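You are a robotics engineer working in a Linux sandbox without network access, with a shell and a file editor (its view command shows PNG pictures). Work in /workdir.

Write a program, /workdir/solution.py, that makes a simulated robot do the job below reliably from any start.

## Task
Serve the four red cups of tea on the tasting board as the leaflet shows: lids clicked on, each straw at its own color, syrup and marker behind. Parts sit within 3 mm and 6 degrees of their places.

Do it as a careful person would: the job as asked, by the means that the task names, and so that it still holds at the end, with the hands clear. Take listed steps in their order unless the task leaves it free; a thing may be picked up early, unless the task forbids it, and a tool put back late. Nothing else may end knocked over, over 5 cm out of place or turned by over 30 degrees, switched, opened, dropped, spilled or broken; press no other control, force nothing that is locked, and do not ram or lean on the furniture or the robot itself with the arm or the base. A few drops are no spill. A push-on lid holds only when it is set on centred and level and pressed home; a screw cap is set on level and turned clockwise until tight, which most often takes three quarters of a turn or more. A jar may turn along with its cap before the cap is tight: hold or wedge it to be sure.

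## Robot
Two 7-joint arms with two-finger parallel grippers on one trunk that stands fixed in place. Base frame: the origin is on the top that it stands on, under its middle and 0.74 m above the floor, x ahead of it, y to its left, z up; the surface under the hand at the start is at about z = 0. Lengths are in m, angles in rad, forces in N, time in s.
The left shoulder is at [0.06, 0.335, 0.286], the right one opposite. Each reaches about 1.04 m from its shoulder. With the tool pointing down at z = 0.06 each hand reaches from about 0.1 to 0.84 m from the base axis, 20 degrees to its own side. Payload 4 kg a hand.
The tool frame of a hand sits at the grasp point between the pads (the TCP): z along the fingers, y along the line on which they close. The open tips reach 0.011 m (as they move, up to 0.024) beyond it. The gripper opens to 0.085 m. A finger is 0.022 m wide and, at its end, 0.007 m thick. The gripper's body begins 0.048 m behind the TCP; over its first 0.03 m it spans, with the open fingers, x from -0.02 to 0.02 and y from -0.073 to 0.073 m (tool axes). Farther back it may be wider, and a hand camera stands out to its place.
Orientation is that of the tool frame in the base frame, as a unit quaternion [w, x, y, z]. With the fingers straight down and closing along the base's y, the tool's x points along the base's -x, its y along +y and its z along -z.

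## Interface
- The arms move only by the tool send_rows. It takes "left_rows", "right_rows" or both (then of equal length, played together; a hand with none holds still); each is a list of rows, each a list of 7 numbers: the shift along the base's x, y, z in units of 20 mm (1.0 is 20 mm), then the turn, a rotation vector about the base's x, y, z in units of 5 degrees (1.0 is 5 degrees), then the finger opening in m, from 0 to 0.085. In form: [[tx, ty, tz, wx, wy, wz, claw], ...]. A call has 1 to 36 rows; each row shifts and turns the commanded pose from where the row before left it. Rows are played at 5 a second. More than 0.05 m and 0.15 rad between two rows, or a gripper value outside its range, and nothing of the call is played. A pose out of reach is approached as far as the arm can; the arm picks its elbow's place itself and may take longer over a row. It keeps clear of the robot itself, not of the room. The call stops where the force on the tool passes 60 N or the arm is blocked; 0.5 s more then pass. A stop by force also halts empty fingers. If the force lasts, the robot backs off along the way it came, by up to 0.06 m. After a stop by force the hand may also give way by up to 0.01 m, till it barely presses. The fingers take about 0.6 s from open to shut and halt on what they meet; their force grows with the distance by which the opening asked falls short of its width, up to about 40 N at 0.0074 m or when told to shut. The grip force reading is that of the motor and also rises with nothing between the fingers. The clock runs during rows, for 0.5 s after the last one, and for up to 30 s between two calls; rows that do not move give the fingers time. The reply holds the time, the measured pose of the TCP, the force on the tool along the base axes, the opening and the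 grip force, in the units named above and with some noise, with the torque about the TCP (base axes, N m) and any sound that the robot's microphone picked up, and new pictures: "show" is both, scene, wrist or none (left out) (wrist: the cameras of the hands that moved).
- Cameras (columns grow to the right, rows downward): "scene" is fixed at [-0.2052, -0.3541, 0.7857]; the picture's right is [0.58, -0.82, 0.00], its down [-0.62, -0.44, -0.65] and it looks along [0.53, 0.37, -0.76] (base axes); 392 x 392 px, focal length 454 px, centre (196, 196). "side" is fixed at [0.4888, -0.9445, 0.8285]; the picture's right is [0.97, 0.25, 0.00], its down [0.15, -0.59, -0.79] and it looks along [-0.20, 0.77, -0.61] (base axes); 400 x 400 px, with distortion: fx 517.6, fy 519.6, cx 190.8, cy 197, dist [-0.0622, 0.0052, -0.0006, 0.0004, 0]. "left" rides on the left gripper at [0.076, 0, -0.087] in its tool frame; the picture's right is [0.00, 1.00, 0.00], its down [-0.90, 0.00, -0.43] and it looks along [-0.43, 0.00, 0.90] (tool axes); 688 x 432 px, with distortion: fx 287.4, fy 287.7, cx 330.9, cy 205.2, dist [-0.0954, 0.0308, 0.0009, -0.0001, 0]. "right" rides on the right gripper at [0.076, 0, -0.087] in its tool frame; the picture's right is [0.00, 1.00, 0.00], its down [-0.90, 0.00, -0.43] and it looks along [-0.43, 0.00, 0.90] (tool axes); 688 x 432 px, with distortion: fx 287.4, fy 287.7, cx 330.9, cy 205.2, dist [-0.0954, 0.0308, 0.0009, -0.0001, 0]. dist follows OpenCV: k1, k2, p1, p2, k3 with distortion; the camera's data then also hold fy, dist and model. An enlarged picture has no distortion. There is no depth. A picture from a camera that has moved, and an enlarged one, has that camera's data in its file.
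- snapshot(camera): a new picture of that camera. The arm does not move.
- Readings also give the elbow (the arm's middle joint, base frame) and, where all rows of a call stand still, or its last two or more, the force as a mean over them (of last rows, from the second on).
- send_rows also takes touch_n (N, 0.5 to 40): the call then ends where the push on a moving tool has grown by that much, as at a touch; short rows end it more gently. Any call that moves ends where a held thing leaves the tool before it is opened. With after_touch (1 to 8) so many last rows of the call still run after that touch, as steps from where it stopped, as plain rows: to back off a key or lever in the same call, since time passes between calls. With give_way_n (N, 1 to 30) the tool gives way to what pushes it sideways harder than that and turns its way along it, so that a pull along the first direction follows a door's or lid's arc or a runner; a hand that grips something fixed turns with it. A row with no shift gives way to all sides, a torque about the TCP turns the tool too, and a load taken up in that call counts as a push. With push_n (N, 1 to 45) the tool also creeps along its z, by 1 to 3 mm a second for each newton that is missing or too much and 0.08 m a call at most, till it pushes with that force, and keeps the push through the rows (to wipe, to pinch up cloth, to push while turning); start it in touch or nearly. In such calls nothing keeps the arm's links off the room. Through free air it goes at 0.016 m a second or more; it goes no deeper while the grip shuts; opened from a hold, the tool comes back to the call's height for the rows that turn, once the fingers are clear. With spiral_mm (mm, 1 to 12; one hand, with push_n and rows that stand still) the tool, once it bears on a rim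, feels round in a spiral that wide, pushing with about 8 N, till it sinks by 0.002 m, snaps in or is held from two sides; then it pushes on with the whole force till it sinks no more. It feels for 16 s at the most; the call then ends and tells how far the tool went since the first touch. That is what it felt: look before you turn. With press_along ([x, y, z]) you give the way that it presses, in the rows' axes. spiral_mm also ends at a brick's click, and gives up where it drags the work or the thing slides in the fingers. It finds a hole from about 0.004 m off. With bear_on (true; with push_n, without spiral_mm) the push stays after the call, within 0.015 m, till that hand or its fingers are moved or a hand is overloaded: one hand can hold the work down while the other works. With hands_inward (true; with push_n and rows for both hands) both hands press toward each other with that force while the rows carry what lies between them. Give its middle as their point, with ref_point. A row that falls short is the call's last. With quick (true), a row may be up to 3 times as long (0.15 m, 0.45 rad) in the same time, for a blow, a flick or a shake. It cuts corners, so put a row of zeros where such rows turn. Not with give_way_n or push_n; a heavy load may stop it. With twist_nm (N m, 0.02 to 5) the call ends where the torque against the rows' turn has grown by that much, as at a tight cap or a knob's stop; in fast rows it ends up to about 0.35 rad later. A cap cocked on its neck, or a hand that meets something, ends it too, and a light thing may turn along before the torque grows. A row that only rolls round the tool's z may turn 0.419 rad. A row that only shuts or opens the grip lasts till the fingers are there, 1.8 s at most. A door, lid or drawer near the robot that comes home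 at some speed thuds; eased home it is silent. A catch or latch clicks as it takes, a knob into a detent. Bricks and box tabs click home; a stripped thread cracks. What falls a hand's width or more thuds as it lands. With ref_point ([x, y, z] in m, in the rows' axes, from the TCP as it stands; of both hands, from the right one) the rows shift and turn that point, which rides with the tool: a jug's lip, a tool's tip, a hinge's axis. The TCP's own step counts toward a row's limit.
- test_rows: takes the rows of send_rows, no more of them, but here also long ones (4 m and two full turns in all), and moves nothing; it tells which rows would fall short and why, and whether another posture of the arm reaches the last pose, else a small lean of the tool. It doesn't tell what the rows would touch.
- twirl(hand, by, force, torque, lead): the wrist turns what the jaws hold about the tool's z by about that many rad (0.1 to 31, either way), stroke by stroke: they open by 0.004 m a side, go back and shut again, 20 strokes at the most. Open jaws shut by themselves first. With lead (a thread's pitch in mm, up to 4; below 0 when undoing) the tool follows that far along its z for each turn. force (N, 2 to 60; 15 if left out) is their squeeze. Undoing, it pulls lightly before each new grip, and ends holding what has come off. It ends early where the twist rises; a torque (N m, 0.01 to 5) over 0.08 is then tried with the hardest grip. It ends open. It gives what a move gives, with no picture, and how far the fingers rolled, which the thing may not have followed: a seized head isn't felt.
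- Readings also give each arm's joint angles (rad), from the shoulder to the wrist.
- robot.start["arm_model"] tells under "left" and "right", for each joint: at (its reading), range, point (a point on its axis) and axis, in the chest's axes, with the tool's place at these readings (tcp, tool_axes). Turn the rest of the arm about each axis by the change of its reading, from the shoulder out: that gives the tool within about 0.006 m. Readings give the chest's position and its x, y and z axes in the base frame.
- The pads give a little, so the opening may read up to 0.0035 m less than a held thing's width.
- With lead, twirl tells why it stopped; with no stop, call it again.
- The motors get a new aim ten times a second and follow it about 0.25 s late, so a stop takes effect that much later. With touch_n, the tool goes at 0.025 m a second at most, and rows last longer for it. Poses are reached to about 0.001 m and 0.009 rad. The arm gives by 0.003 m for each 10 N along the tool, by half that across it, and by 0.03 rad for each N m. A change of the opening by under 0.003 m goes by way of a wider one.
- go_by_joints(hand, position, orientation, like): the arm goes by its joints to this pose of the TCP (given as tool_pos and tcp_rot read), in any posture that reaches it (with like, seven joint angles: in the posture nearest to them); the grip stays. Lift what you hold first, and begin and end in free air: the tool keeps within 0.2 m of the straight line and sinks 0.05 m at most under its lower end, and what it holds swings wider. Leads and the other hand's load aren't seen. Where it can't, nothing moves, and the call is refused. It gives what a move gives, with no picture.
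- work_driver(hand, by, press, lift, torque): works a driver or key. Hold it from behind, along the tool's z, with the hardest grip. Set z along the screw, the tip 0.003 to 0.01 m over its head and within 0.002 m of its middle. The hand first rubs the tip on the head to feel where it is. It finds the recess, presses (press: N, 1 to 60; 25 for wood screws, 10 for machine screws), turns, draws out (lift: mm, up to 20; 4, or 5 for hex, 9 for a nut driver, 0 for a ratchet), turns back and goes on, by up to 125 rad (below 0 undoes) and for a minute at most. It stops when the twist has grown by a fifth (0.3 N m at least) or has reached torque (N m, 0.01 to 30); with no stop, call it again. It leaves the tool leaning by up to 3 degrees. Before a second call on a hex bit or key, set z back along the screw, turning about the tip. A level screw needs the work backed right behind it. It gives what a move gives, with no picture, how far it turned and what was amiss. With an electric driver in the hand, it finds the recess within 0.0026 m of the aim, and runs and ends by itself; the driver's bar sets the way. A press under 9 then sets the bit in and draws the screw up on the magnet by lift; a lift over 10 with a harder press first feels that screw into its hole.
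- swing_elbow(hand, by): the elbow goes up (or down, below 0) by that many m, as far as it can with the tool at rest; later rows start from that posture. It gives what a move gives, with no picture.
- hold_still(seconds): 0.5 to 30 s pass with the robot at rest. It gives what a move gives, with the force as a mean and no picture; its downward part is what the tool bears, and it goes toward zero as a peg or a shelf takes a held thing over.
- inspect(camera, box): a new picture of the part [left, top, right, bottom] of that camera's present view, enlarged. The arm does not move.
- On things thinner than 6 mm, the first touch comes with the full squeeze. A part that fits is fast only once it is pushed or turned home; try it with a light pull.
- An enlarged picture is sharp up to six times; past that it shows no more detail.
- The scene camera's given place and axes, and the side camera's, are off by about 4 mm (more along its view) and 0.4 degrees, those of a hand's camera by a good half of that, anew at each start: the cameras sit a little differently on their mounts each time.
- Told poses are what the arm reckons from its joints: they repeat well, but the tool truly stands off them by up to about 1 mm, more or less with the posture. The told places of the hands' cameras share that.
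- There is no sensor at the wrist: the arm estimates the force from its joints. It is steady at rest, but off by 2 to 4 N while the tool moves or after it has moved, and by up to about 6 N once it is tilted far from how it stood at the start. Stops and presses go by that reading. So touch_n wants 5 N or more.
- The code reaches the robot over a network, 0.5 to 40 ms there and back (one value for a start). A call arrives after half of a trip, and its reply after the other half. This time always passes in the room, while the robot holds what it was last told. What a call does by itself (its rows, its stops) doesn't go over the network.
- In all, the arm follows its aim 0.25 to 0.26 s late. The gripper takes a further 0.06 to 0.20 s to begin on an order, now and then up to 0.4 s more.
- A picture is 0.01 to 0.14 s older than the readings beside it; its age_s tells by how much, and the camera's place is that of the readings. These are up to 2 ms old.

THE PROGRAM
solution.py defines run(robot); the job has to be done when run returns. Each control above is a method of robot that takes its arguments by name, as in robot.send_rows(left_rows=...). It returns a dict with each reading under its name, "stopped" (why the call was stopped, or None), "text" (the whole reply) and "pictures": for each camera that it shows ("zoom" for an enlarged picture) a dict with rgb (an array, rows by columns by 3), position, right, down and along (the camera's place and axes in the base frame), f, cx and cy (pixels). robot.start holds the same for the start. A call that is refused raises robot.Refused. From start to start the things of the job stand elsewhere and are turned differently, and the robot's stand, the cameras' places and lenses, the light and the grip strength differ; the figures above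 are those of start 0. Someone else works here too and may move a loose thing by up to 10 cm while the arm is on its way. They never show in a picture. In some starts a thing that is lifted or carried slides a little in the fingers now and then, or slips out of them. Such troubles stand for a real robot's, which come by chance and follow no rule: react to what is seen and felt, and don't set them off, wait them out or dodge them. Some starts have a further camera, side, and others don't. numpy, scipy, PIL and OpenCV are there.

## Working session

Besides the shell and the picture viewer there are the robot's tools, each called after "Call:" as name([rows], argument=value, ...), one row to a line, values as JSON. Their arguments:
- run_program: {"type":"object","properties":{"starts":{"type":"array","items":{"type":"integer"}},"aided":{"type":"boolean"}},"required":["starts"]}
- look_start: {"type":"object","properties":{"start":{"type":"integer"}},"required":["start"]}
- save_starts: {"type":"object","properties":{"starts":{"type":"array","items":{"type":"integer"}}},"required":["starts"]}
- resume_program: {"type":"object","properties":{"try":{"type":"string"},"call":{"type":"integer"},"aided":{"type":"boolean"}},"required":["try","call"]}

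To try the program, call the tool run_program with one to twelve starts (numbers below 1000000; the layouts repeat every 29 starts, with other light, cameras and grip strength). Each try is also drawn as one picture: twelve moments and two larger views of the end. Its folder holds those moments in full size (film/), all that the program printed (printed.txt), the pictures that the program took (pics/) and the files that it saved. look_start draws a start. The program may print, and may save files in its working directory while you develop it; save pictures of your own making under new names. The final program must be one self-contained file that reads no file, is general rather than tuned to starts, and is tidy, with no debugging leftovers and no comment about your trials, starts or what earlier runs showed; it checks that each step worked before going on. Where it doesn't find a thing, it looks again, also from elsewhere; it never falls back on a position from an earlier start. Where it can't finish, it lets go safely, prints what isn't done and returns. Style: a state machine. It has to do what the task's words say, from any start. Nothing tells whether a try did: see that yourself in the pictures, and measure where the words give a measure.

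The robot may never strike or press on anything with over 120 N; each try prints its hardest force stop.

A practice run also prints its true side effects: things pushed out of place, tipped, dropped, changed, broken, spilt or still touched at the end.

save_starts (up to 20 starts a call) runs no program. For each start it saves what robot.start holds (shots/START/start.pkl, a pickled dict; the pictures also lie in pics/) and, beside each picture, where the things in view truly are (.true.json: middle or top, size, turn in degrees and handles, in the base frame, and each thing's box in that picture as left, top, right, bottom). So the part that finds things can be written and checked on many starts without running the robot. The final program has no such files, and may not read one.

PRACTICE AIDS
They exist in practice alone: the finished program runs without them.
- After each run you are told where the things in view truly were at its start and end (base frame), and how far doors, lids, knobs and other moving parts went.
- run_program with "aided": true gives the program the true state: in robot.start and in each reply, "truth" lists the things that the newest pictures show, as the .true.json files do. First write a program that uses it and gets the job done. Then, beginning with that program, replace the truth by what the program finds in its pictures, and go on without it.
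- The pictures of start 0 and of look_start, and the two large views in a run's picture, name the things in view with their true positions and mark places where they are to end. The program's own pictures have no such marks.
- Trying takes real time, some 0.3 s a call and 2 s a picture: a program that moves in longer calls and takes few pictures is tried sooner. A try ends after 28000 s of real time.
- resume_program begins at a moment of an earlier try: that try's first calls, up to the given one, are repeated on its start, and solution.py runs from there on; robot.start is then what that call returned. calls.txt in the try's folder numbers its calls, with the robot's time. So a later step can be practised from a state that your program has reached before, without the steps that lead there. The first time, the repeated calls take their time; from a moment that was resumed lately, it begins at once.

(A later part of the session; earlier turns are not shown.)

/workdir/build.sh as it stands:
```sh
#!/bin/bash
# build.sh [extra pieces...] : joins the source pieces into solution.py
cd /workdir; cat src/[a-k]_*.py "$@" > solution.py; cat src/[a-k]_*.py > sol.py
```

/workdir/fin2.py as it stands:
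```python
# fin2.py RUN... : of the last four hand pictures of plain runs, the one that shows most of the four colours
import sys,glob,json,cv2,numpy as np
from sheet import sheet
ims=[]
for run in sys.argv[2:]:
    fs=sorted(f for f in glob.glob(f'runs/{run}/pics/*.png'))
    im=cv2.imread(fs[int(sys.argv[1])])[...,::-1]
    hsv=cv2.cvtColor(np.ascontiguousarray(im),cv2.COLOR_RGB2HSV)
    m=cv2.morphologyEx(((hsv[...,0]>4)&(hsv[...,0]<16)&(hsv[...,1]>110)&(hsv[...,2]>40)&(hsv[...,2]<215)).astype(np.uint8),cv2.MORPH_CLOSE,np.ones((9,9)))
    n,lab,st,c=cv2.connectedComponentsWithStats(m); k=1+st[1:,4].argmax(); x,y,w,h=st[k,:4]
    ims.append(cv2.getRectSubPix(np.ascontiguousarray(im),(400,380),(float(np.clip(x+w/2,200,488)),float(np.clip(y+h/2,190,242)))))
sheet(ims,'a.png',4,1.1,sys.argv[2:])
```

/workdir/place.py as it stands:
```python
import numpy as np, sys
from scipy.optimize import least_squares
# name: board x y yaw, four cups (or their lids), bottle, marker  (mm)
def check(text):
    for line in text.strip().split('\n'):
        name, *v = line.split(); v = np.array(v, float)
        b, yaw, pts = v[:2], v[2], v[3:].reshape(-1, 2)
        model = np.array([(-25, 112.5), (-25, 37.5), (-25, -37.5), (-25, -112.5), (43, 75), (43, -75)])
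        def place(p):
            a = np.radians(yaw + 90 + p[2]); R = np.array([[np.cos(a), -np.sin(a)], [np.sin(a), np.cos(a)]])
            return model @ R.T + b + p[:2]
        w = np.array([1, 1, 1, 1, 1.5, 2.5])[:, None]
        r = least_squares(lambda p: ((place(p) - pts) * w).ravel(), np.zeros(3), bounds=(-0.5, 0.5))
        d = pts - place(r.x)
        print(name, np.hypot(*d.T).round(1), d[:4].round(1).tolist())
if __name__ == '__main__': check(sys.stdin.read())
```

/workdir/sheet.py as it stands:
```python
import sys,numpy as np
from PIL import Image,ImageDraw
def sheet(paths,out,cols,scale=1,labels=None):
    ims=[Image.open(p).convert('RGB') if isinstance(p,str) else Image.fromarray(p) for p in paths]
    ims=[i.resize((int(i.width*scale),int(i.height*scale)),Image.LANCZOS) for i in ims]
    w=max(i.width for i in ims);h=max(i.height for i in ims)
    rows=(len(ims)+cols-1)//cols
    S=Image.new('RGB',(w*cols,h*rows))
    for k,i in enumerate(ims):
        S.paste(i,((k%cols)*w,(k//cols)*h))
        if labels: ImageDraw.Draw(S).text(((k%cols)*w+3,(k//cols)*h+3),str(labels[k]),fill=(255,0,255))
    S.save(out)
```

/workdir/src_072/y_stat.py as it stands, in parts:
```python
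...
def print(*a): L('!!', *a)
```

Call:
run_program(starts=[144,145,146,147,148,149,150,151,152,153,154,155])

```text
start 144: the program ran to its end; ended at 615 s after 430 calls; force stops 0; side effects: none; picture: runs/075_start144/film.png
truly, at the start (base frame, m): tasting board middle [0.246, 0.017, 0.016], turned -82.0 degrees; sample cup middle [0.385, 0.218, 0.049], turned -90.0 degrees; reusable straw middle [0.395, -0.18, 0.055], turned -90.0 degrees; sample cup middle [0.385, 0.143, 0.049], turned -90.0 degrees; reusable straw middle [0.395, -0.108, 0.055], turned -90.0 degrees; sample cup middle [0.385, 0.068, 0.049], turned -90.0 degrees; reusable straw middle [0.395, -0.216, 0.055], turned -90.0 degrees; sample cup middle [0.385, -0.007, 0.049], turned -90.0 degrees; reusable straw middle [0.395, -0.144, 0.055], turned -90.0 degrees; syrup bottle middle [0.328, -0.341, 0.038], turned -46.0 degrees; order marker middle [0.395, -0.252, 0.057], turned -90.0 degrees; cup lid middle [0.071, -0.137, 0.007], turned -107.0 degrees; cup lid middle [0.198, 0.239, 0.007], turned -9.0 degrees; cup lid middle [0.287, -0.258, 0.007], turned -76.0 degrees; cup lid middle [0.28, 0.25, 0.007], turned -91.0 degrees; leaflet middle [0.552, -0.091, 0.133], turned -89.0 degrees
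truly, at the end (base frame, m): tasting board middle [0.246, 0.017, 0.016], turned -82.0 degrees; sample cup middle [0.205, 0.125, 0.043], turned 152.0 degrees; reusable straw middle [0.205, 0.125, 0.071], turned 0.0 degrees; sample cup middle [0.216, 0.052, 0.043], turned -91.0 degrees; reusable straw middle [0.215, 0.052, 0.071], turned -90.0 degrees; sample cup middle [0.227, -0.023, 0.043], turned -94.0 degrees; reusable straw middle [0.227, -0.022, 0.071], turned 0.0 degrees; sample cup middle [0.237, -0.098, 0.043], turned -153.0 degrees; reusable straw middle [0.237, -0.098, 0.071], turned 15.0 degrees; syrup bottle middle [0.277, 0.098, 0.052], turned -1.0 degrees; order marker middle [0.298, -0.051, 0.06], turned 90.0 degrees; cup lid middle [0.227, -0.023, 0.068], turned -41.0 degrees; cup lid middle [0.205, 0.125, 0.068], turned -172.0 degrees; cup lid middle [0.237, -0.098, 0.068], turned -97.0 degrees; cup lid middle [0.216, 0.052, 0.068], turned -34.0 degrees; thumb knob middle [0.235, 0.581, 0.123], turned -90.0 degrees
carry: the left arm stopped: stopped in row 11 (left hand): the held thing left the tool; the commanded pose is now the measured one

start 145: the program ran to its end; ended at 616 s after 433 calls; force stops 0; side effects: none; picture: runs/075_start145/film.png
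truly, at the start (base frame, m): tasting board middle [0.223, 0.005, 0.016], turned -89.0 degrees; sample cup middle [0.385, 0.218, 0.049], turned -90.0 degrees; reusable straw middle [0.395, -0.18, 0.055], turned -90.0 degrees; sample cup middle [0.385, 0.143, 0.049], turned -90.0 degrees; reusable straw middle [0.395, -0.108, 0.055], turned -90.0 degrees; sample cup middle [0.385, 0.068, 0.049], turned -90.0 degrees; reusable straw middle [0.395, -0.216, 0.055], turned -90.0 degrees; sample cup middle [0.385, -0.007, 0.049], turned -90.0 degrees; reusable straw middle [0.395, -0.144, 0.055], turned -90.0 degrees; syrup bottle middle [0.239, -0.292, 0.038], turned -80.0 degrees; order marker middle [0.395, -0.252, 0.057], turned -90.0 degrees; cup lid middle [0.138, -0.202, 0.007], turned -91.0 degrees; cup lid middle [0.057, 0.195, 0.007], turned -95.0 degrees; cup lid middle [0.336, -0.244, 0.007], turned -79.0 degrees; cup lid middle [0.217, 0.244, 0.007], turned -62.0 degrees; leaflet middle [0.558, 0.052, 0.133], turned -95.0 degrees
truly, at the end (base frame, m): tasting board middle [0.223, 0.005, 0.016], turned -89.0 degrees; sample cup middle [0.196, 0.119, 0.043], turned 160.0 degrees; reusable straw middle [0.197, 0.119, 0.071], turned 140.0 degrees; sample cup middle [0.198, 0.044, 0.043], turned -93.0 degrees; reusable straw middle [0.198, 0.043, 0.071], turned -90.0 degrees; sample cup middle [0.199, -0.033, 0.043], turned -152.0 degrees; reusable straw middle [0.199, -0.033, 0.071], turned 0.0 degrees; sample cup middle [0.2, -0.107, 0.043], turned -29.0 degrees; reusable straw middle [0.2, -0.106, 0.071], turned -180.0 degrees; syrup bottle middle [0.265, 0.08, 0.052], turned -125.0 degrees; order marker middle [0.267, -0.07, 0.06], turned 90.0 degrees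; cup lid middle [0.199, -0.033, 0.068], turned -150.0 degrees; cup lid middle [0.198, 0.044, 0.068], turned 85.0 degrees; cup lid middle [0.2, -0.107, 0.068], turned 162.0 degrees; cup lid middle [0.196, 0.119, 0.068], turned 137.0 degrees; bearing bridge middle [0.235, 0.525, 0.112], turned -90.0 degrees

start 146: the program ran to its end; ended at 572 s after 424 calls; force stops 0; side effects: none; picture: runs/075_start146/film.png
truly, at the start (base frame, m): tasting board middle [0.193, -0.001, 0.016], turned -83.0 degrees; sample cup middle [0.385, 0.218, 0.049], turned -90.0 degrees; reusable straw middle [0.395, -0.18, 0.055], turned -90.0 degrees; sample cup middle [0.385, 0.143, 0.049], turned -90.0 degrees; reusable straw middle [0.395, -0.108, 0.055], turned -90.0 degrees; sample cup middle [0.385, 0.068, 0.049], turned -90.0 degrees; reusable straw middle [0.395, -0.216, 0.055], turned -90.0 degrees; sample cup middle [0.385, -0.007, 0.049], turned -89.0 degrees; reusable straw middle [0.395, -0.144, 0.055], turned -90.0 degrees; syrup bottle middle [0.194, -0.302, 0.038], turned -90.0 degrees; order marker middle [0.395, -0.252, 0.057], turned -90.0 degrees; cup lid middle [0.185, -0.214, 0.007], turned -99.0 degrees; cup lid middle [0.117, 0.232, 0.007], turned -122.0 degrees; cup lid middle [0.267, -0.245, 0.007], turned 102.0 degrees; cup lid middle [0.261, 0.225, 0.007], turned -73.0 degrees; leaflet middle [0.55, 0.036, 0.133], turned -97.0 degrees
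truly, at the end (base frame, m): tasting board middle [0.193, -0.001, 0.016], turned -83.0 degrees; sample cup middle [0.156, 0.108, 0.043], turned 149.0 degrees; reusable straw middle [0.156, 0.108, 0.071], turned -21.0 degrees; sample cup middle [0.163, 0.034, 0.043], turned -94.0 degrees; reusable straw middle [0.163, 0.034, 0.071], turned 0.0 degrees; sample cup middle [0.17, -0.041, 0.043], turned -34.0 degrees; reusable straw middle [0.17, -0.041, 0.071], turned 0.0 degrees; sample cup middle [0.182, -0.117, 0.043], turned -152.0 degrees; reusable straw middle [0.182, -0.117, 0.071], turned -75.0 degrees; syrup bottle middle [0.227, 0.079, 0.052], turned -138.0 degrees; order marker middle [0.244, -0.071, 0.06], turned 101.0 degrees; cup lid middle [0.182, -0.117, 0.068], turned 156.0 degrees; cup lid middle [0.156, 0.108, 0.068], turned -122.0 degrees; cup lid middle [0.17, -0.041, 0.068], turned -153.0 degrees; cup lid middle [0.163, 0.034, 0.068], turned -58.0 degrees; thumb knob middle [0.235, 0.581, 0.123], turned -90.0 degrees
insert: the marker stopped short of its place

start 147: the program ran to its end; ended at 571 s after 401 calls; force stops 0; side effects: none; picture: runs/075_start147/film.png
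truly, at the start (base frame, m): tasting board middle [0.29, -0.049, 0.016], turned -93.0 degrees; sample cup middle [0.435, 0.168, 0.049], turned -90.0 degrees; reusable straw middle [0.445, -0.23, 0.055], turned -90.0 degrees; sample cup middle [0.435, 0.093, 0.049], turned -90.0 degrees; reusable straw middle [0.445, -0.158, 0.055], turned -90.0 degrees; sample cup middle [0.435, 0.018, 0.049], turned -90.0 degrees; reusable straw middle [0.445, -0.266, 0.055], turned -90.0 degrees; sample cup middle [0.435, -0.057, 0.049], turned -90.0 degrees; reusable straw middle [0.445, -0.194, 0.055], turned -90.0 degrees; syrup bottle middle [0.203, -0.334, 0.038], turned -135.0 degrees; order marker middle [0.445, -0.302, 0.057], turned -90.0 degrees; cup lid middle [0.245, -0.264, 0.007], turned -94.0 degrees; cup lid middle [0.102, 0.076, 0.007], turned 121.0 degrees; cup lid middle [0.346, -0.306, 0.007], turned -94.0 degrees; cup lid middle [0.274, 0.197, 0.007], turned -126.0 degrees; leaflet middle [0.618, -0.017, 0.133], turned -89.0 degrees
truly, at the end (base frame, m): tasting board middle [0.29, -0.049, 0.016], turned -93.0 degrees; sample cup middle [0.269, 0.066, 0.043], turned -59.0 degrees; reusable straw middle [0.268, 0.066, 0.071], turned 0.0 degrees; sample cup middle [0.267, -0.01, 0.043], turned -152.0 degrees; reusable straw middle [0.267, -0.01, 0.071], turned 0.0 degrees; sample cup middle [0.263, -0.086, 0.043], turned -107.0 degrees; reusable straw middle [0.263, -0.085, 0.071], turned -29.0 degrees; sample cup middle [0.258, -0.162, 0.043], turned -44.0 degrees; reusable straw middle [0.258, -0.161, 0.071], turned 29.0 degrees; syrup bottle middle [0.336, 0.024, 0.052], turned -179.0 degrees; order marker middle [0.328, -0.126, 0.06], turned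 105.0 degrees; cup lid middle [0.258, -0.162, 0.068], turned -109.0 degrees; cup lid middle [0.267, -0.01, 0.068], turned 45.0 degrees; cup lid middle [0.263, -0.086, 0.068], turned -154.0 degrees; cup lid middle [0.269, 0.066, 0.068], turned 174.0 degrees; thumb knob middle [0.285, 0.419, 0.123], turned -90.0 degrees

start 148: the program ran to its end; ended at 607 s after 436 calls; force stops 0; side effects: none; picture: runs/075_start148/film.png
truly, at the start (base frame, m): tasting board middle [0.302, -0.027, 0.016], turned -88.0 degrees; sample cup middle [0.435, 0.168, 0.049], turned -90.0 degrees; reusable straw middle [0.445, -0.23, 0.055], turned -90.0 degrees; sample cup middle [0.435, 0.093, 0.049], turned -90.0 degrees; reusable straw middle [0.445, -0.158, 0.055], turned -90.0 degrees; sample cup middle [0.435, 0.018, 0.049], turned -90.0 degrees; reusable straw middle [0.445, -0.266, 0.055], turned -90.0 degrees; sample cup middle [0.435, -0.057, 0.049], turned -90.0 degrees; reusable straw middle [0.445, -0.194, 0.055], turned -90.0 degrees; syrup bottle middle [0.308, -0.354, 0.038], turned -84.0 degrees; order marker middle [0.445, -0.302, 0.057], turned -90.0 degrees; cup lid middle [0.159, -0.177, 0.007], turned -108.0 degrees; cup lid middle [0.177, 0.09, 0.007], turned -111.0 degrees; cup lid middle [0.317, -0.283, 0.007], turned -124.0 degrees; cup lid middle [0.321, 0.196, 0.007], turned -94.0 degrees; dropper bottle middle [0.31, -0.515, 0.038], turned -90.0 degrees
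truly, at the end (base frame, m): tasting board middle [0.302, -0.027, 0.016], turned -88.0 degrees; sample cup middle [0.272, 0.086, 0.043], turned -44.0 degrees; reusable straw middle [0.272, 0.085, 0.071], turned 0.0 degrees; sample cup middle [0.276, 0.01, 0.043], turned -93.0 degrees; reusable straw middle [0.276, 0.01, 0.071], turned 90.0 degrees; sample cup middle [0.278, -0.067, 0.043], turned -92.0 degrees; reusable straw middle [0.278, -0.066, 0.071], turned 0.0 degrees; sample cup middle [0.281, -0.14, 0.043], turned -152.0 degrees; reusable straw middle [0.281, -0.14, 0.071], turned 0.0 degrees; syrup bottle middle [0.342, 0.049, 0.052], turned -39.0 degrees; order marker middle [0.345, -0.101, 0.06], turned 104.0 degrees; cup lid middle [0.278, -0.067, 0.068], turned -44.0 degrees; cup lid middle [0.276, 0.01, 0.068], turned 129.0 degrees; cup lid middle [0.281, -0.14, 0.068], turned 47.0 degrees; cup lid middle [0.272, 0.086, 0.068], turned -171.0 degrees; thumb knob middle [0.285, 0.531, 0.123], turned -90.0 degrees
carry: the left arm stopped: stopped in row 14 (left hand): the held thing left the tool; the commanded pose is now the measured one

start 149: the program ran to its end; ended at 542 s after 410 calls; force stops 0; side effects: none; picture: runs/075_start149/film.png
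truly, at the start (base frame, m): tasting board middle [0.237, 0.003, 0.016], turned -92.0 degrees; sample cup middle [0.385, 0.218, 0.049], turned -90.0 degrees; reusable straw middle [0.395, -0.18, 0.055], turned -90.0 degrees; sample cup middle [0.385, 0.143, 0.049], turned -90.0 degrees; reusable straw middle [0.395, -0.108, 0.055], turned -90.0 degrees; sample cup middle [0.385, 0.068, 0.049], turned -90.0 degrees; reusable straw middle [0.395, -0.216, 0.055], turned -90.0 degrees; sample cup middle [0.385, -0.007, 0.049], turned -90.0 degrees; reusable straw middle [0.395, -0.144, 0.055], turned -90.0 degrees; syrup bottle middle [0.358, -0.186, 0.038], turned -104.0 degrees; order marker middle [0.395, -0.252, 0.057], turned -90.0 degrees; cup lid middle [0.143, -0.236, 0.007], turned -122.0 degrees; cup lid middle [0.108, 0.096, 0.007], turned -60.0 degrees; cup lid middle [0.281, -0.248, 0.007], turned -77.0 degrees; cup lid middle [0.183, 0.248, 0.007], turned -101.0 degrees; leaflet middle [0.551, 0.091, 0.133], turned -97.0 degrees
truly, at the end (base frame, m): tasting board middle [0.237, 0.003, 0.016], turned -92.0 degrees; sample cup middle [0.214, 0.117, 0.043], turned 150.0 degrees; reusable straw middle [0.214, 0.116, 0.071], turned 165.0 degrees; sample cup middle [0.213, 0.043, 0.043], turned -75.0 degrees; reusable straw middle [0.213, 0.043, 0.071], turned -90.0 degrees; sample cup middle [0.21, -0.033, 0.043], turned -155.0 degrees; reusable straw middle [0.21, -0.033, 0.071], turned 0.0 degrees; sample cup middle [0.207, -0.109, 0.043], turned -45.0 degrees; reusable straw middle [0.207, -0.109, 0.071], turned 180.0 degrees; syrup bottle middle [0.281, 0.076, 0.052], turned 1.0 degrees; order marker middle [0.276, -0.074, 0.06], turned 90.0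 degrees; cup lid middle [0.207, -0.109, 0.068], turned -107.0 degrees; cup lid middle [0.213, 0.043, 0.068], turned -137.0 degrees; cup lid middle [0.21, -0.033, 0.068], turned -17.0 degrees; cup lid middle [0.214, 0.117, 0.068], turned -131.0 degrees; thumb knob middle [0.235, 0.581, 0.123], turned -90.0 degrees

start 150: the program ran to its end; ended at 762 s after 528 calls; force stops 0; side effects: none; picture: runs/075_start150/film.png
truly, at the start (base frame, m): tasting board middle [0.251, -0.293, 0.016], turned -86.0 degrees; sample cup middle [0.385, -0.083, 0.049], turned -90.0 degrees; reusable straw middle [0.395, -0.48, 0.055], turned -90.0 degrees; sample cup middle [0.385, -0.158, 0.049], turned -90.0 degrees; reusable straw middle [0.395, -0.408, 0.055], turned -90.0 degrees; sample cup middle [0.384, -0.231, 0.049], turned -94.0 degrees; reusable straw middle [0.395, -0.516, 0.055], turned -90.0 degrees; sample cup middle [0.385, -0.308, 0.049], turned -90.0 degrees; reusable straw middle [0.395, -0.444, 0.055], turned -90.0 degrees; syrup bottle middle [0.082, -0.625, 0.038], turned 169.0 degrees; order marker middle [0.395, -0.552, 0.057], turned -90.0 degrees; cup lid middle [0.068, -0.467, 0.007], turned -104.0 degrees; cup lid middle [0.067, -0.09, 0.007], turned -63.0 degrees; cup lid middle [0.213, -0.519, 0.007], turned -70.0 degrees; cup lid middle [0.254, -0.051, 0.007], turned -81.0 degrees; thumb knob middle [0.235, 0.169, 0.123], turned -90.0 degrees
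truly, at the end (base frame, m): tasting board middle [0.251, -0.293, 0.016], turned -86.0 degrees; sample cup middle [0.217, -0.183, 0.043], turned -30.0 degrees; reusable straw middle [0.217, -0.183, 0.071], turned 0.0 degrees; sample cup middle [0.223, -0.259, 0.043], turned -153.0 degrees; reusable straw middle [0.224, -0.258, 0.071], turned 0.0 degrees; sample cup middle [0.228, -0.331, 0.043], turned -78.0 degrees; reusable straw middle [0.229, -0.331, 0.071], turned 120.0 degrees; sample cup middle [0.234, -0.408, 0.043], turned -91.0 degrees; reusable straw middle [0.235, -0.408, 0.071], turned -75.0 degrees; syrup bottle middle [0.287, -0.215, 0.052], turned -71.0 degrees; order marker middle [0.299, -0.364, 0.06], turned 30.0 degrees; cup lid middle [0.228, -0.331, 0.068], turned -42.0 degrees; cup lid middle [0.223, -0.259, 0.068], turned 117.0 degrees; cup lid middle [0.234, -0.408, 0.068], turned -41.0 degrees; cup lid middle [0.217, -0.183, 0.068], turned -81.0 degrees; dropper bottle middle [0.26, -0.765, 0.038], turned -90.0 degrees
carry: the left arm stopped: stopped in row 13 (left hand): the held thing left the tool; the commanded pose is now the measured one
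carry: the lid has left the fingers

start 151: the program ran to its end; ended at 569 s after 404 calls; force stops 0; side effects: none; picture: runs/075_start151/film.png
truly, at the start (base frame, m): tasting board middle [0.201, -0.1, 0.016], turned -90.0 degrees; sample cup middle [0.335, 0.117, 0.049], turned -90.0 degrees; reusable straw middle [0.345, -0.28, 0.055], turned -90.0 degrees; sample cup middle [0.335, 0.042, 0.049], turned -90.0 degrees; reusable straw middle [0.345, -0.208, 0.055], turned -90.0 degrees; sample cup middle [0.335, -0.033, 0.049], turned -90.0 degrees; reusable straw middle [0.345, -0.316, 0.055], turned -90.0 degrees; sample cup middle [0.335, -0.108, 0.049], turned -90.0 degrees; reusable straw middle [0.345, -0.244, 0.055], turned -90.0 degrees; syrup bottle middle [0.481, -0.41, 0.038], turned -90.0 degrees; order marker middle [0.345, -0.352, 0.057], turned -90.0 degrees; cup lid middle [-0.004, -0.214, 0.007], turned -118.0 degrees; cup lid middle [0.122, 0.139, 0.007], turned -83.0 degrees; cup lid middle [0.269, -0.331, 0.007], turned -101.0 degrees; cup lid middle [0.2, 0.115, 0.007], turned -85.0 degrees; leaflet middle [0.512, -0.078, 0.133], turned -88.0 degrees
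truly, at the end (base frame, m): tasting board middle [0.201, -0.1, 0.016], turned -90.0 degrees; sample cup middle [0.177, 0.012, 0.043], turned -46.0 degrees; reusable straw middle [0.176, 0.012, 0.071], turned 150.0 degrees; sample cup middle [0.177, -0.063, 0.043], turned -159.0 degrees; reusable straw middle [0.178, -0.064, 0.071], turned -165.0 degrees; sample cup middle [0.176, -0.137, 0.043], turned -93.0 degrees; reusable straw middle [0.176, -0.137, 0.071], turned 30.0 degrees; sample cup middle [0.175, -0.212, 0.043], turned 15.0 degrees; reusable straw middle [0.175, -0.212, 0.071], turned -60.0 degrees; syrup bottle middle [0.244, -0.025, 0.052], turned 120.0 degrees; order marker middle [0.243, -0.175, 0.06], turned -45.0 degrees; cup lid middle [0.176, -0.137, 0.068], turned 3.0 degrees; cup lid middle [0.177, -0.063, 0.068], turned -163.0 degrees; cup lid middle [0.175, -0.212, 0.068], turned -175.0 degrees; cup lid middle [0.177, 0.012, 0.068], turned -146.0 degrees; muddler middle [0.21, -0.623, 0.053], turned -90.0 degrees

start 152: the program ran to its end; ended at 545 s after 405 calls; force stops 0; side effects: none; picture: runs/075_start152/film.png
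truly, at the start (base frame, m): tasting board middle [0.261, -0.008, 0.016], turned -88.0 degrees; sample cup middle [0.385, 0.217, 0.049], turned -90.0 degrees; reusable straw middle [0.395, -0.18, 0.055], turned -90.0 degrees; sample cup middle [0.385, 0.142, 0.049], turned -90.0 degrees; reusable straw middle [0.395, -0.108, 0.055], turned -90.0 degrees; sample cup middle [0.385, 0.067, 0.049], turned -90.0 degrees; reusable straw middle [0.395, -0.216, 0.055], turned -90.0 degrees; sample cup middle [0.385, -0.008, 0.049], turned -90.0 degrees; reusable straw middle [0.395, -0.144, 0.055], turned -90.0 degrees; syrup bottle middle [0.32, -0.341, 0.038], turned 113.0 degrees; order marker middle [0.395, -0.252, 0.057], turned -90.0 degrees; cup lid middle [0.17, -0.23, 0.007], turned -102.0 degrees; cup lid middle [0.182, 0.226, 0.007], turned -100.0 degrees; cup lid middle [0.293, -0.226, 0.007], turned -18.0 degrees; cup lid middle [0.259, 0.209, 0.007], turned -94.0 degrees; leaflet middle [0.553, 0.087, 0.133], turned -85.0 degrees
truly, at the end (base frame, m): tasting board middle [0.262, -0.008, 0.016], turned -88.0 degrees; sample cup middle [0.231, 0.104, 0.043], turned 150.0 degrees; reusable straw middle [0.231, 0.104, 0.071], turned 180.0 degrees; sample cup middle [0.236, 0.03, 0.043], turned -94.0 degrees; reusable straw middle [0.236, 0.029, 0.071], turned -89.0 degrees; sample cup middle [0.239, -0.047, 0.043], turned -94.0 degrees; reusable straw middle [0.239, -0.047, 0.071], turned -180.0 degrees; sample cup middle [0.242, -0.122, 0.043], turned -155.0 degrees; reusable straw middle [0.242, -0.123, 0.071], turned -180.0 degrees; syrup bottle middle [0.3, 0.068, 0.052], turned 23.0 degrees; order marker middle [0.307, -0.082, 0.06], turned 90.0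 degrees; cup lid middle [0.239, -0.047, 0.068], turned -162.0 degrees; cup lid middle [0.236, 0.03, 0.068], turned 111.0 degrees; cup lid middle [0.242, -0.122, 0.068], turned -34.0 degrees; cup lid middle [0.231, 0.104, 0.068], turned -79.0 degrees; thumb knob middle [0.235, 0.581, 0.123], turned -90.0 degrees

start 153: the program ran to its end; ended at 545 s after 407 calls; force stops 0; side effects: none; picture: runs/075_start153/film.png
truly, at the start (base frame, m): tasting board middle [0.229, 0.01, 0.016], turned -86.0 degrees; sample cup middle [0.385, 0.217, 0.049], turned -90.0 degrees; reusable straw middle [0.395, -0.18, 0.055], turned -90.0 degrees; sample cup middle [0.385, 0.142, 0.049], turned -90.0 degrees; reusable straw middle [0.395, -0.108, 0.055], turned -90.0 degrees; sample cup middle [0.385, 0.067, 0.049], turned -90.0 degrees; reusable straw middle [0.395, -0.216, 0.055], turned -90.0 degrees; sample cup middle [0.385, -0.009, 0.049], turned -91.0 degrees; reusable straw middle [0.395, -0.144, 0.055], turned -90.0 degrees; syrup bottle middle [0.44, -0.134, 0.038], turned -32.0 degrees; order marker middle [0.395, -0.252, 0.057], turned -90.0 degrees; cup lid middle [0.082, -0.123, 0.007], turned 27.0 degrees; cup lid middle [0.066, 0.127, 0.007], turned -103.0 degrees; cup lid middle [0.287, -0.224, 0.007], turned -92.0 degrees; cup lid middle [0.25, 0.25, 0.007], turned -19.0 degrees; leaflet middle [0.579, 0.005, 0.133], turned -90.0 degrees
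truly, at the end (base frame, m): tasting board middle [0.229, 0.01, 0.016], turned -86.0 degrees; sample cup middle [0.195, 0.121, 0.043], turned 150.0 degrees; reusable straw middle [0.195, 0.121, 0.071], turned 0.0 degrees; sample cup middle [0.2, 0.047, 0.043], turned -92.0 degrees; reusable straw middle [0.201, 0.046, 0.071], turned -90.0 degrees; sample cup middle [0.206, -0.028, 0.043], turned -93.0 degrees; reusable straw middle [0.207, -0.028, 0.071], turned 0.0 degrees; sample cup middle [0.213, -0.106, 0.043], turned -153.0 degrees; reusable straw middle [0.213, -0.106, 0.071], turned 15.0 degrees; syrup bottle middle [0.266, 0.088, 0.052], turned -32.0 degrees; order marker middle [0.277, -0.061, 0.06], turned 90.0 degrees; cup lid middle [0.206, -0.028, 0.068], turned 12.0 degrees; cup lid middle [0.2, 0.047, 0.068], turned -119.0 degrees; cup lid middle [0.213, -0.106, 0.068], turned -32.0 degrees; cup lid middle [0.195, 0.121, 0.068], turned -19.0 degrees; thumb knob middle [0.235, 0.581, 0.123], turned -90.0 degrees

start 154: the program ran to its end; ended at 560 s after 406 calls; force stops 0; side effects: none; picture: runs/075_start154/film.png
truly, at the start (base frame, m): tasting board middle [0.29, 0.008, 0.016], turned -93.0 degrees; sample cup middle [0.435, 0.218, 0.049], turned -90.0 degrees; reusable straw middle [0.445, -0.18, 0.055], turned -90.0 degrees; sample cup middle [0.435, 0.143, 0.049], turned -90.0 degrees; reusable straw middle [0.445, -0.108, 0.055], turned -90.0 degrees; sample cup middle [0.433, 0.068, 0.049], turned -86.0 degrees; reusable straw middle [0.445, -0.216, 0.055], turned -90.0 degrees; sample cup middle [0.435, -0.007, 0.049], turned -90.0 degrees; reusable straw middle [0.445, -0.144, 0.055], turned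 -90.0 degrees; syrup bottle middle [0.073, -0.139, 0.038], turned -47.0 degrees; order marker middle [0.445, -0.252, 0.057], turned -90.0 degrees; cup lid middle [0.195, -0.224, 0.007], turned 53.0 degrees; cup lid middle [0.14, 0.13, 0.007], turned -117.0 degrees; cup lid middle [0.375, -0.219, 0.007], turned -117.0 degrees; cup lid middle [0.206, 0.258, 0.007], turned -62.0 degrees; leaflet middle [0.582, -0.026, 0.133], turned -88.0 degrees
truly, at the end (base frame, m): tasting board middle [0.29, 0.008, 0.016], turned -93.0 degrees; sample cup middle [0.27, 0.123, 0.043], turned -59.0 degrees; reusable straw middle [0.27, 0.123, 0.071], turned -180.0 degrees; sample cup middle [0.267, 0.047, 0.043], turned -152.0 degrees; reusable straw middle [0.267, 0.048, 0.071], turned -90.0 degrees; sample cup middle [0.263, -0.028, 0.043], turned -110.0 degrees; reusable straw middle [0.263, -0.027, 0.071], turned 0.0 degrees; sample cup middle [0.258, -0.104, 0.043], turned -45.0 degrees; reusable straw middle [0.259, -0.104, 0.071], turned -180.0 degrees; syrup bottle middle [0.336, 0.08, 0.052], turned -47.0 degrees; order marker middle [0.328, -0.069, 0.06], turned 77.0 degrees; cup lid middle [0.258, -0.104, 0.068], turned -37.0 degrees; cup lid middle [0.267, 0.047, 0.068], turned 123.0 degrees; cup lid middle [0.263, -0.028, 0.068], turned -87.0 degrees; cup lid middle [0.27, 0.123, 0.068], turned 132.0 degrees; thumb knob middle [0.285, 0.581, 0.123], turned -90.0 degrees

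start 155: the program ran to its end; ended at 618 s after 441 calls; force stops 0; side effects: none; picture: runs/075_start155/film.png
truly, at the start (base frame, m): tasting board middle [0.22, -0.058, 0.016], turned -88.0 degrees; sample cup middle [0.385, 0.167, 0.049], turned -96.0 degrees; reusable straw middle [0.395, -0.23, 0.055], turned -90.0 degrees; sample cup middle [0.385, 0.093, 0.049], turned -90.0 degrees; reusable straw middle [0.395, -0.158, 0.055], turned -90.0 degrees; sample cup middle [0.385, 0.018, 0.049], turned -90.0 degrees; reusable straw middle [0.395, -0.266, 0.055], turned -90.0 degrees; sample cup middle [0.385, -0.057, 0.049], turned -90.0 degrees; reusable straw middle [0.395, -0.194, 0.055], turned -90.0 degrees; syrup bottle middle [0.337, -0.141, 0.038], turned -101.0 degrees; order marker middle [0.395, -0.302, 0.057], turned -90.0 degrees; cup lid middle [0.188, -0.266, 0.007], turned -70.0 degrees; cup lid middle [0.183, 0.191, 0.007], turned -57.0 degrees; cup lid middle [0.277, -0.299, 0.007], turned -120.0 degrees; cup lid middle [0.268, 0.166, 0.007], turned 6.0 degrees; leaflet middle [0.558, -0.057, 0.133], turned -92.0 degrees
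truly, at the end (base frame, m): tasting board middle [0.22, -0.058, 0.016], turned -88.0 degrees; sample cup middle [0.19, 0.055, 0.043], turned 138.0 degrees; reusable straw middle [0.19, 0.055, 0.071], turned 0.0 degrees; sample cup middle [0.193, -0.021, 0.043], turned -90.0 degrees; reusable straw middle [0.193, -0.021, 0.071], turned 0.0 degrees; sample cup middle [0.197, -0.096, 0.043], turned -91.0 degrees; reusable straw middle [0.197, -0.096, 0.071], turned 15.0 degrees; sample cup middle [0.199, -0.172, 0.043], turned -152.0 degrees; reusable straw middle [0.199, -0.172, 0.071], turned 15.0 degrees; syrup bottle middle [0.26, 0.018, 0.052], turned -101.0 degrees; order marker middle [0.265, -0.132, 0.06], turned 105.0 degrees; cup lid middle [0.199, -0.172, 0.068], turned -115.0 degrees; cup lid middle [0.19, 0.055, 0.068], turned 154.0 degrees; cup lid middle [0.197, -0.096, 0.068], turned -61.0 degrees; cup lid middle [0.193, -0.021, 0.068], turned -9.0 degrees; muddler middle [0.26, -0.573, 0.053], turned -90.0 degrees
```

```bash
cd /workdir && python3 place.py <<'EOF'
144 246 17 -82 205 125 216 52 227 -23 237 -98 277 98 298 -51
145 223 5 -89 196 119 198 44 199 -33 200 -107 265 80 267 -70
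146 193 -1 -83 156 108 163 34 170 -41 182 -117 227 79 244 -71
147 290 -49 -93 269 66 267 -10 263 -86 258 -162 336 24 328 -126
148 302 -27 -88 272 86 276 10 278 -67 281 -140 342 49 345 -101
149 237 3 -92 214 117 213 43 210 -33 207 -109 281 76 276 -74
150 251 -293 -86 217 -183 223 -259 228 -331 234 -408 287 -215 299 -364
151 201 -100 -90 177 12 177 -63 176 -137 175 -212 244 -25 243 -175
152 262 -8 -88 231 104 236 30 239 -47 242 -122 300 68 307 -82
153 229 10 -86 195 121 200 47 206 -28 213 -106 266 88 277 -61
154 290 8 -93 270 123 267 47 263 -28 258 -104 336 80 328 -69
155 220 -58 -88 190 55 193 -21 197 -96 199 -172 260 18 265 -132
EOF
python3 fin2.py -3 $(cd runs; ls -d 075_*) | tail -2
```

```text
144 [0.4 1.  1.1 0.9 0.7 0.5] [[-0.1, -0.4], [0.5, 0.9], [1.1, 0.2], [0.7, -0.6]]
145 [2.  1.8 0.5 1.  0.6 0.5] [[-1.0, 1.8], [0.3, 1.8], [0.5, -0.2], [0.7, 0.7]]
146 [0.9 0.9 2.1 1.9 0.7 0.2] [[0.9, 0.2], [-0.6, 0.7], [-2.1, 0.2], [1.4, -1.3]]
147 [1.9 0.6 1.  2.1 0.5 0.5] [[-1.4, 1.3], [0.5, 0.2], [0.4, -0.9], [-0.7, -2.0]]
148 [2.  0.6 1.8 1.6 0.5 1.4] [[-1.6, 1.3], [0.5, 0.3], [0.5, -1.7], [1.5, 0.2]]
149 [2.  1.6 0.6 0.5 1.4 0.6] [[-1.9, 0.7], [0.0, 1.6], [-0.1, 0.6], [-0.2, -0.5]]
150 [0.4 1.6 1.4 1.  0.5 0.4] [[0.2, -0.3], [0.4, -1.5], [-0.5, 1.3], [-0.4, -1.0]]
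151 [0.9 1.3 0.5 0.2 0.4 0.3] [[0.4, -0.8], [1.0, -0.8], [0.5, 0.2], [0.1, 0.2]]
152 [1.4 2.2 1.  0.9 1.4 0.6] [[-0.9, 1.1], [1.0, 2.0], [1.0, -0.1], [0.9, -0.1]]
153 [0.4 1.3 1.  2.5 0.5 0.2] [[-0.0, 0.4], [-0.7, 1.1], [-0.4, 0.9], [0.9, -2.3]]
154 [1.4 0.4 0.5 1.2 0.8 0.3] [[-0.8, 1.2], [0.4, 0.1], [0.5, -0.0], [-0.3, -1.1]]
155 [1.8 0.7 1.3 0.8 0.2 0.3] [[-0.8, 1.6], [-0.3, 0.6], [1.1, 0.5], [0.6, -0.5]]
```

View /workdir/a.png

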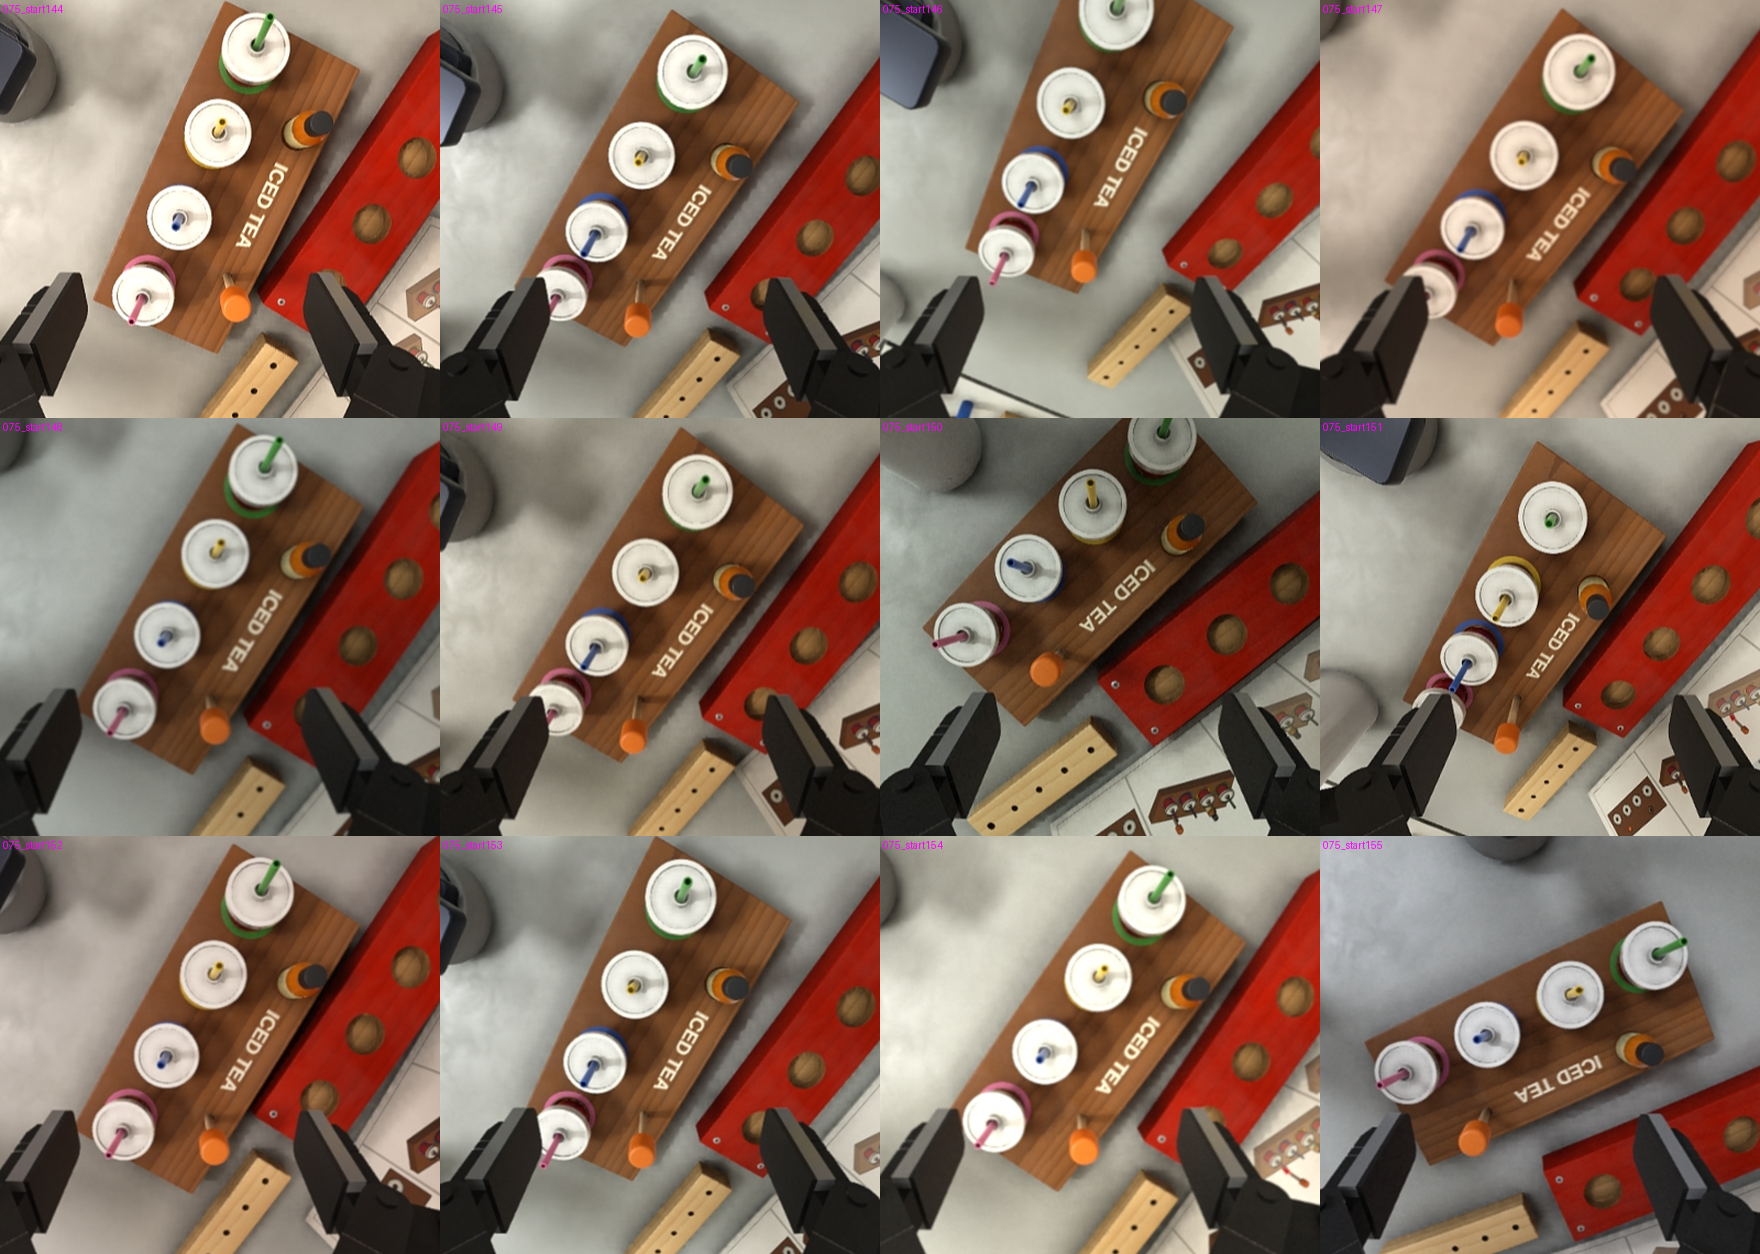

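```bash
cd /workdir && cat > solution.py <<'EOF'
def run(robot):
    seen = {}
    for c in ('scene', 'left', 'right'):
        r = robot.snapshot(camera=c)
        for t in r.get('truth') or []:
            if any(w in t['name'] for w in ('lid', 'cup', 'straw', 'marker', 'syrup')):
                seen[(t['name'], tuple(t['centre']))] = (t['name'], t['tilt'], t['foot_top_z'])
    print(sorted(seen.values()))
EOF
tail -1 runs/075_start146/calls.txt
```

```text
424 572.2 s go_by_joints
```

Call:
resume_program(try="075_start146", call=424, aided=true)

```text
start 146: the program ran to its end; ended at 572 s after 3 calls; force stops 0; side effects: none; picture: runs/076_start146/film.png
truly, at the start (base frame, m): tasting board middle [0.193, -0.001, 0.016], turned -83.0 degrees; sample cup middle [0.385, 0.218, 0.049], turned -90.0 degrees; reusable straw middle [0.395, -0.18, 0.055], turned -90.0 degrees; sample cup middle [0.385, 0.143, 0.049], turned -90.0 degrees; reusable straw middle [0.395, -0.108, 0.055], turned -90.0 degrees; sample cup middle [0.385, 0.068, 0.049], turned -90.0 degrees; reusable straw middle [0.395, -0.216, 0.055], turned -90.0 degrees; sample cup middle [0.385, -0.007, 0.049], turned -89.0 degrees; reusable straw middle [0.395, -0.144, 0.055], turned -90.0 degrees; syrup bottle middle [0.194, -0.302, 0.038], turned -90.0 degrees; order marker middle [0.395, -0.252, 0.057], turned -90.0 degrees; cup lid middle [0.185, -0.214, 0.007], turned -99.0 degrees; cup lid middle [0.117, 0.232, 0.007], turned -122.0 degrees; cup lid middle [0.267, -0.245, 0.007], turned 102.0 degrees; cup lid middle [0.261, 0.225, 0.007], turned -73.0 degrees; leaflet middle [0.55, 0.036, 0.133], turned -97.0 degrees
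truly, at the end (base frame, m): tasting board middle [0.193, -0.001, 0.016], turned -83.0 degrees; sample cup middle [0.156, 0.108, 0.043], turned 149.0 degrees; reusable straw middle [0.156, 0.108, 0.071], turned -21.0 degrees; sample cup middle [0.163, 0.034, 0.043], turned -94.0 degrees; reusable straw middle [0.163, 0.034, 0.071], turned 0.0 degrees; sample cup middle [0.17, -0.041, 0.043], turned -34.0 degrees; reusable straw middle [0.17, -0.041, 0.071], turned 0.0 degrees; sample cup middle [0.182, -0.117, 0.043], turned -152.0 degrees; reusable straw middle [0.182, -0.117, 0.071], turned -75.0 degrees; syrup bottle middle [0.227, 0.079, 0.052], turned -138.0 degrees; order marker middle [0.244, -0.071, 0.06], turned 101.0 degrees; cup lid middle [0.182, -0.117, 0.068], turned 156.0 degrees; cup lid middle [0.156, 0.108, 0.068], turned -122.0 degrees; cup lid middle [0.17, -0.041, 0.068], turned -153.0 degrees; cup lid middle [0.163, 0.034, 0.068], turned -58.0 degrees; thumb knob middle [0.235, 0.581, 0.123], turned -90.0 degrees
[('cup lid', 0, [0.061, 0.074]), ('cup lid', 0, [0.061, 0.074]), ('cup lid', 0, [0.061, 0.074]), ('cup lid', 0, [0.061, 0.074]), ('order marker', 0, [0.01, 0.11]), ('reusable straw', 0, [0.023, 0.118]), ('reusable straw', 0, [0.023, 0.118]), ('reusable straw', 0, [0.023, 0.118]), ('reusable straw', 0, [0.023, 0.118]), ('sample cup', 0, [0.019, 0.066]), ('sample cup', 0, [0.019, 0.066]), ('sample cup', 0, [0.019, 0.066]), ('sample cup', 0, [0.019, 0.066]), ('syrup bottle', 0, [0.014, 0.09])]
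```

```bash
cd /workdir && ./build.sh && cmp solution.py solution_075.py && echo restored
```

```text
restored
```

```bash
cd /workdir && cmp solution.py solution_075.py && echo same && ls && wc -l solution.py && cat fin2.py place.py | head -120
```

```text
same
a.png
b.png
base.py
build.sh
cases.py
dv.py
e1.py
e2.py
ed.py
exp1.py
exp2.py
exp3.py
exp4.py
exp5.py
exp6.py
exp7.py
exp8.py
exp9.py
fin.py
fin2.py
fixl.npy
l.sh
lay.py
lg.sh
log.txt
m1.py
m2.py
mkres.py
mock.out
mock.py
off.py
pics
pk.py
place.py
pr.py
pv.py
rl.sh
runs
scn.py
sheet.py
shots
shp.py
sm.sh
sol.py
solution.py
solution_054.py
solution_060.py
solution_075.py
src
src_021
src_028
src_037
src_045
src_050
src_051
src_053
src_059
src_072
start0
t1.py
t10.py
t11.py
t12.py
t13.py
t14.py
t15.pkl
t15.py
t16.py
t17.py
t18.py
t19.pkl
t19.py
t19_old.pkl
t2.py
t20.py
t21.py
t22.py
t23.py
t24.py
t25.py
t26.py
t27.py
t28.py
t29.py
t3.py
t30.py
t31.py
t32.py
t33.py
t34.py
t35.py
t36.py
t37.py
t38.py
t4.py
t5.py
t6.py
t7.py
t8.py
t9.py
vis0.py
2496 solution.py
# fin2.py RUN... : of the last four hand pictures of plain runs, the one that shows most of the four colours
import sys,glob,json,cv2,numpy as np
from sheet import sheet
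ims=[]
for run in sys.argv[2:]:
    fs=sorted(f for f in glob.glob(f'runs/{run}/pics/*.png'))
    im=cv2.imread(fs[int(sys.argv[1])])[...,::-1]
    hsv=cv2.cvtColor(np.ascontiguousarray(im),cv2.COLOR_RGB2HSV)
    m=cv2.morphologyEx(((hsv[...,0]>4)&(hsv[...,0]<16)&(hsv[...,1]>110)&(hsv[...,2]>40)&(hsv[...,2]<215)).astype(np.uint8),cv2.MORPH_CLOSE,np.ones((9,9)))
    n,lab,st,c=cv2.connectedComponentsWithStats(m); k=1+st[1:,4].argmax(); x,y,w,h=st[k,:4]
    ims.append(cv2.getRectSubPix(np.ascontiguousarray(im),(400,380),(float(np.clip(x+w/2,200,488)),float(np.clip(y+h/2,190,242)))))
sheet(ims,'a.png',4,1.1,sys.argv[2:])
import numpy as np, sys
from scipy.optimize import least_squares
# name: board x y yaw, four cups (or their lids), bottle, marker  (mm)
def check(text):
    for line in text.strip().split('\n'):
        name, *v = line.split(); v = np.array(v, float)
        b, yaw, pts = v[:2], v[2], v[3:].reshape(-1, 2)
        model = np.array([(-25, 112.5), (-25, 37.5), (-25, -37.5), (-25, -112.5), (43, 75), (43, -75)])
        def place(p):
            a = np.radians(yaw + 90 + p[2]); R = np.array([[np.cos(a), -np.sin(a)], [np.sin(a), np.cos(a)]])
            return model @ R.T + b + p[:2]
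        w = np.array([1, 1, 1, 1, 1.5, 2.5])[:, None]
        r = least_squares(lambda p: ((place(p) - pts) * w).ravel(), np.zeros(3), bounds=(-0.5, 0.5))
        d = pts - place(r.x)
        print(name, np.hypot(*d.T).round(1), d[:4].round(1).tolist())
if __name__ == '__main__': check(sys.stdin.read())
```

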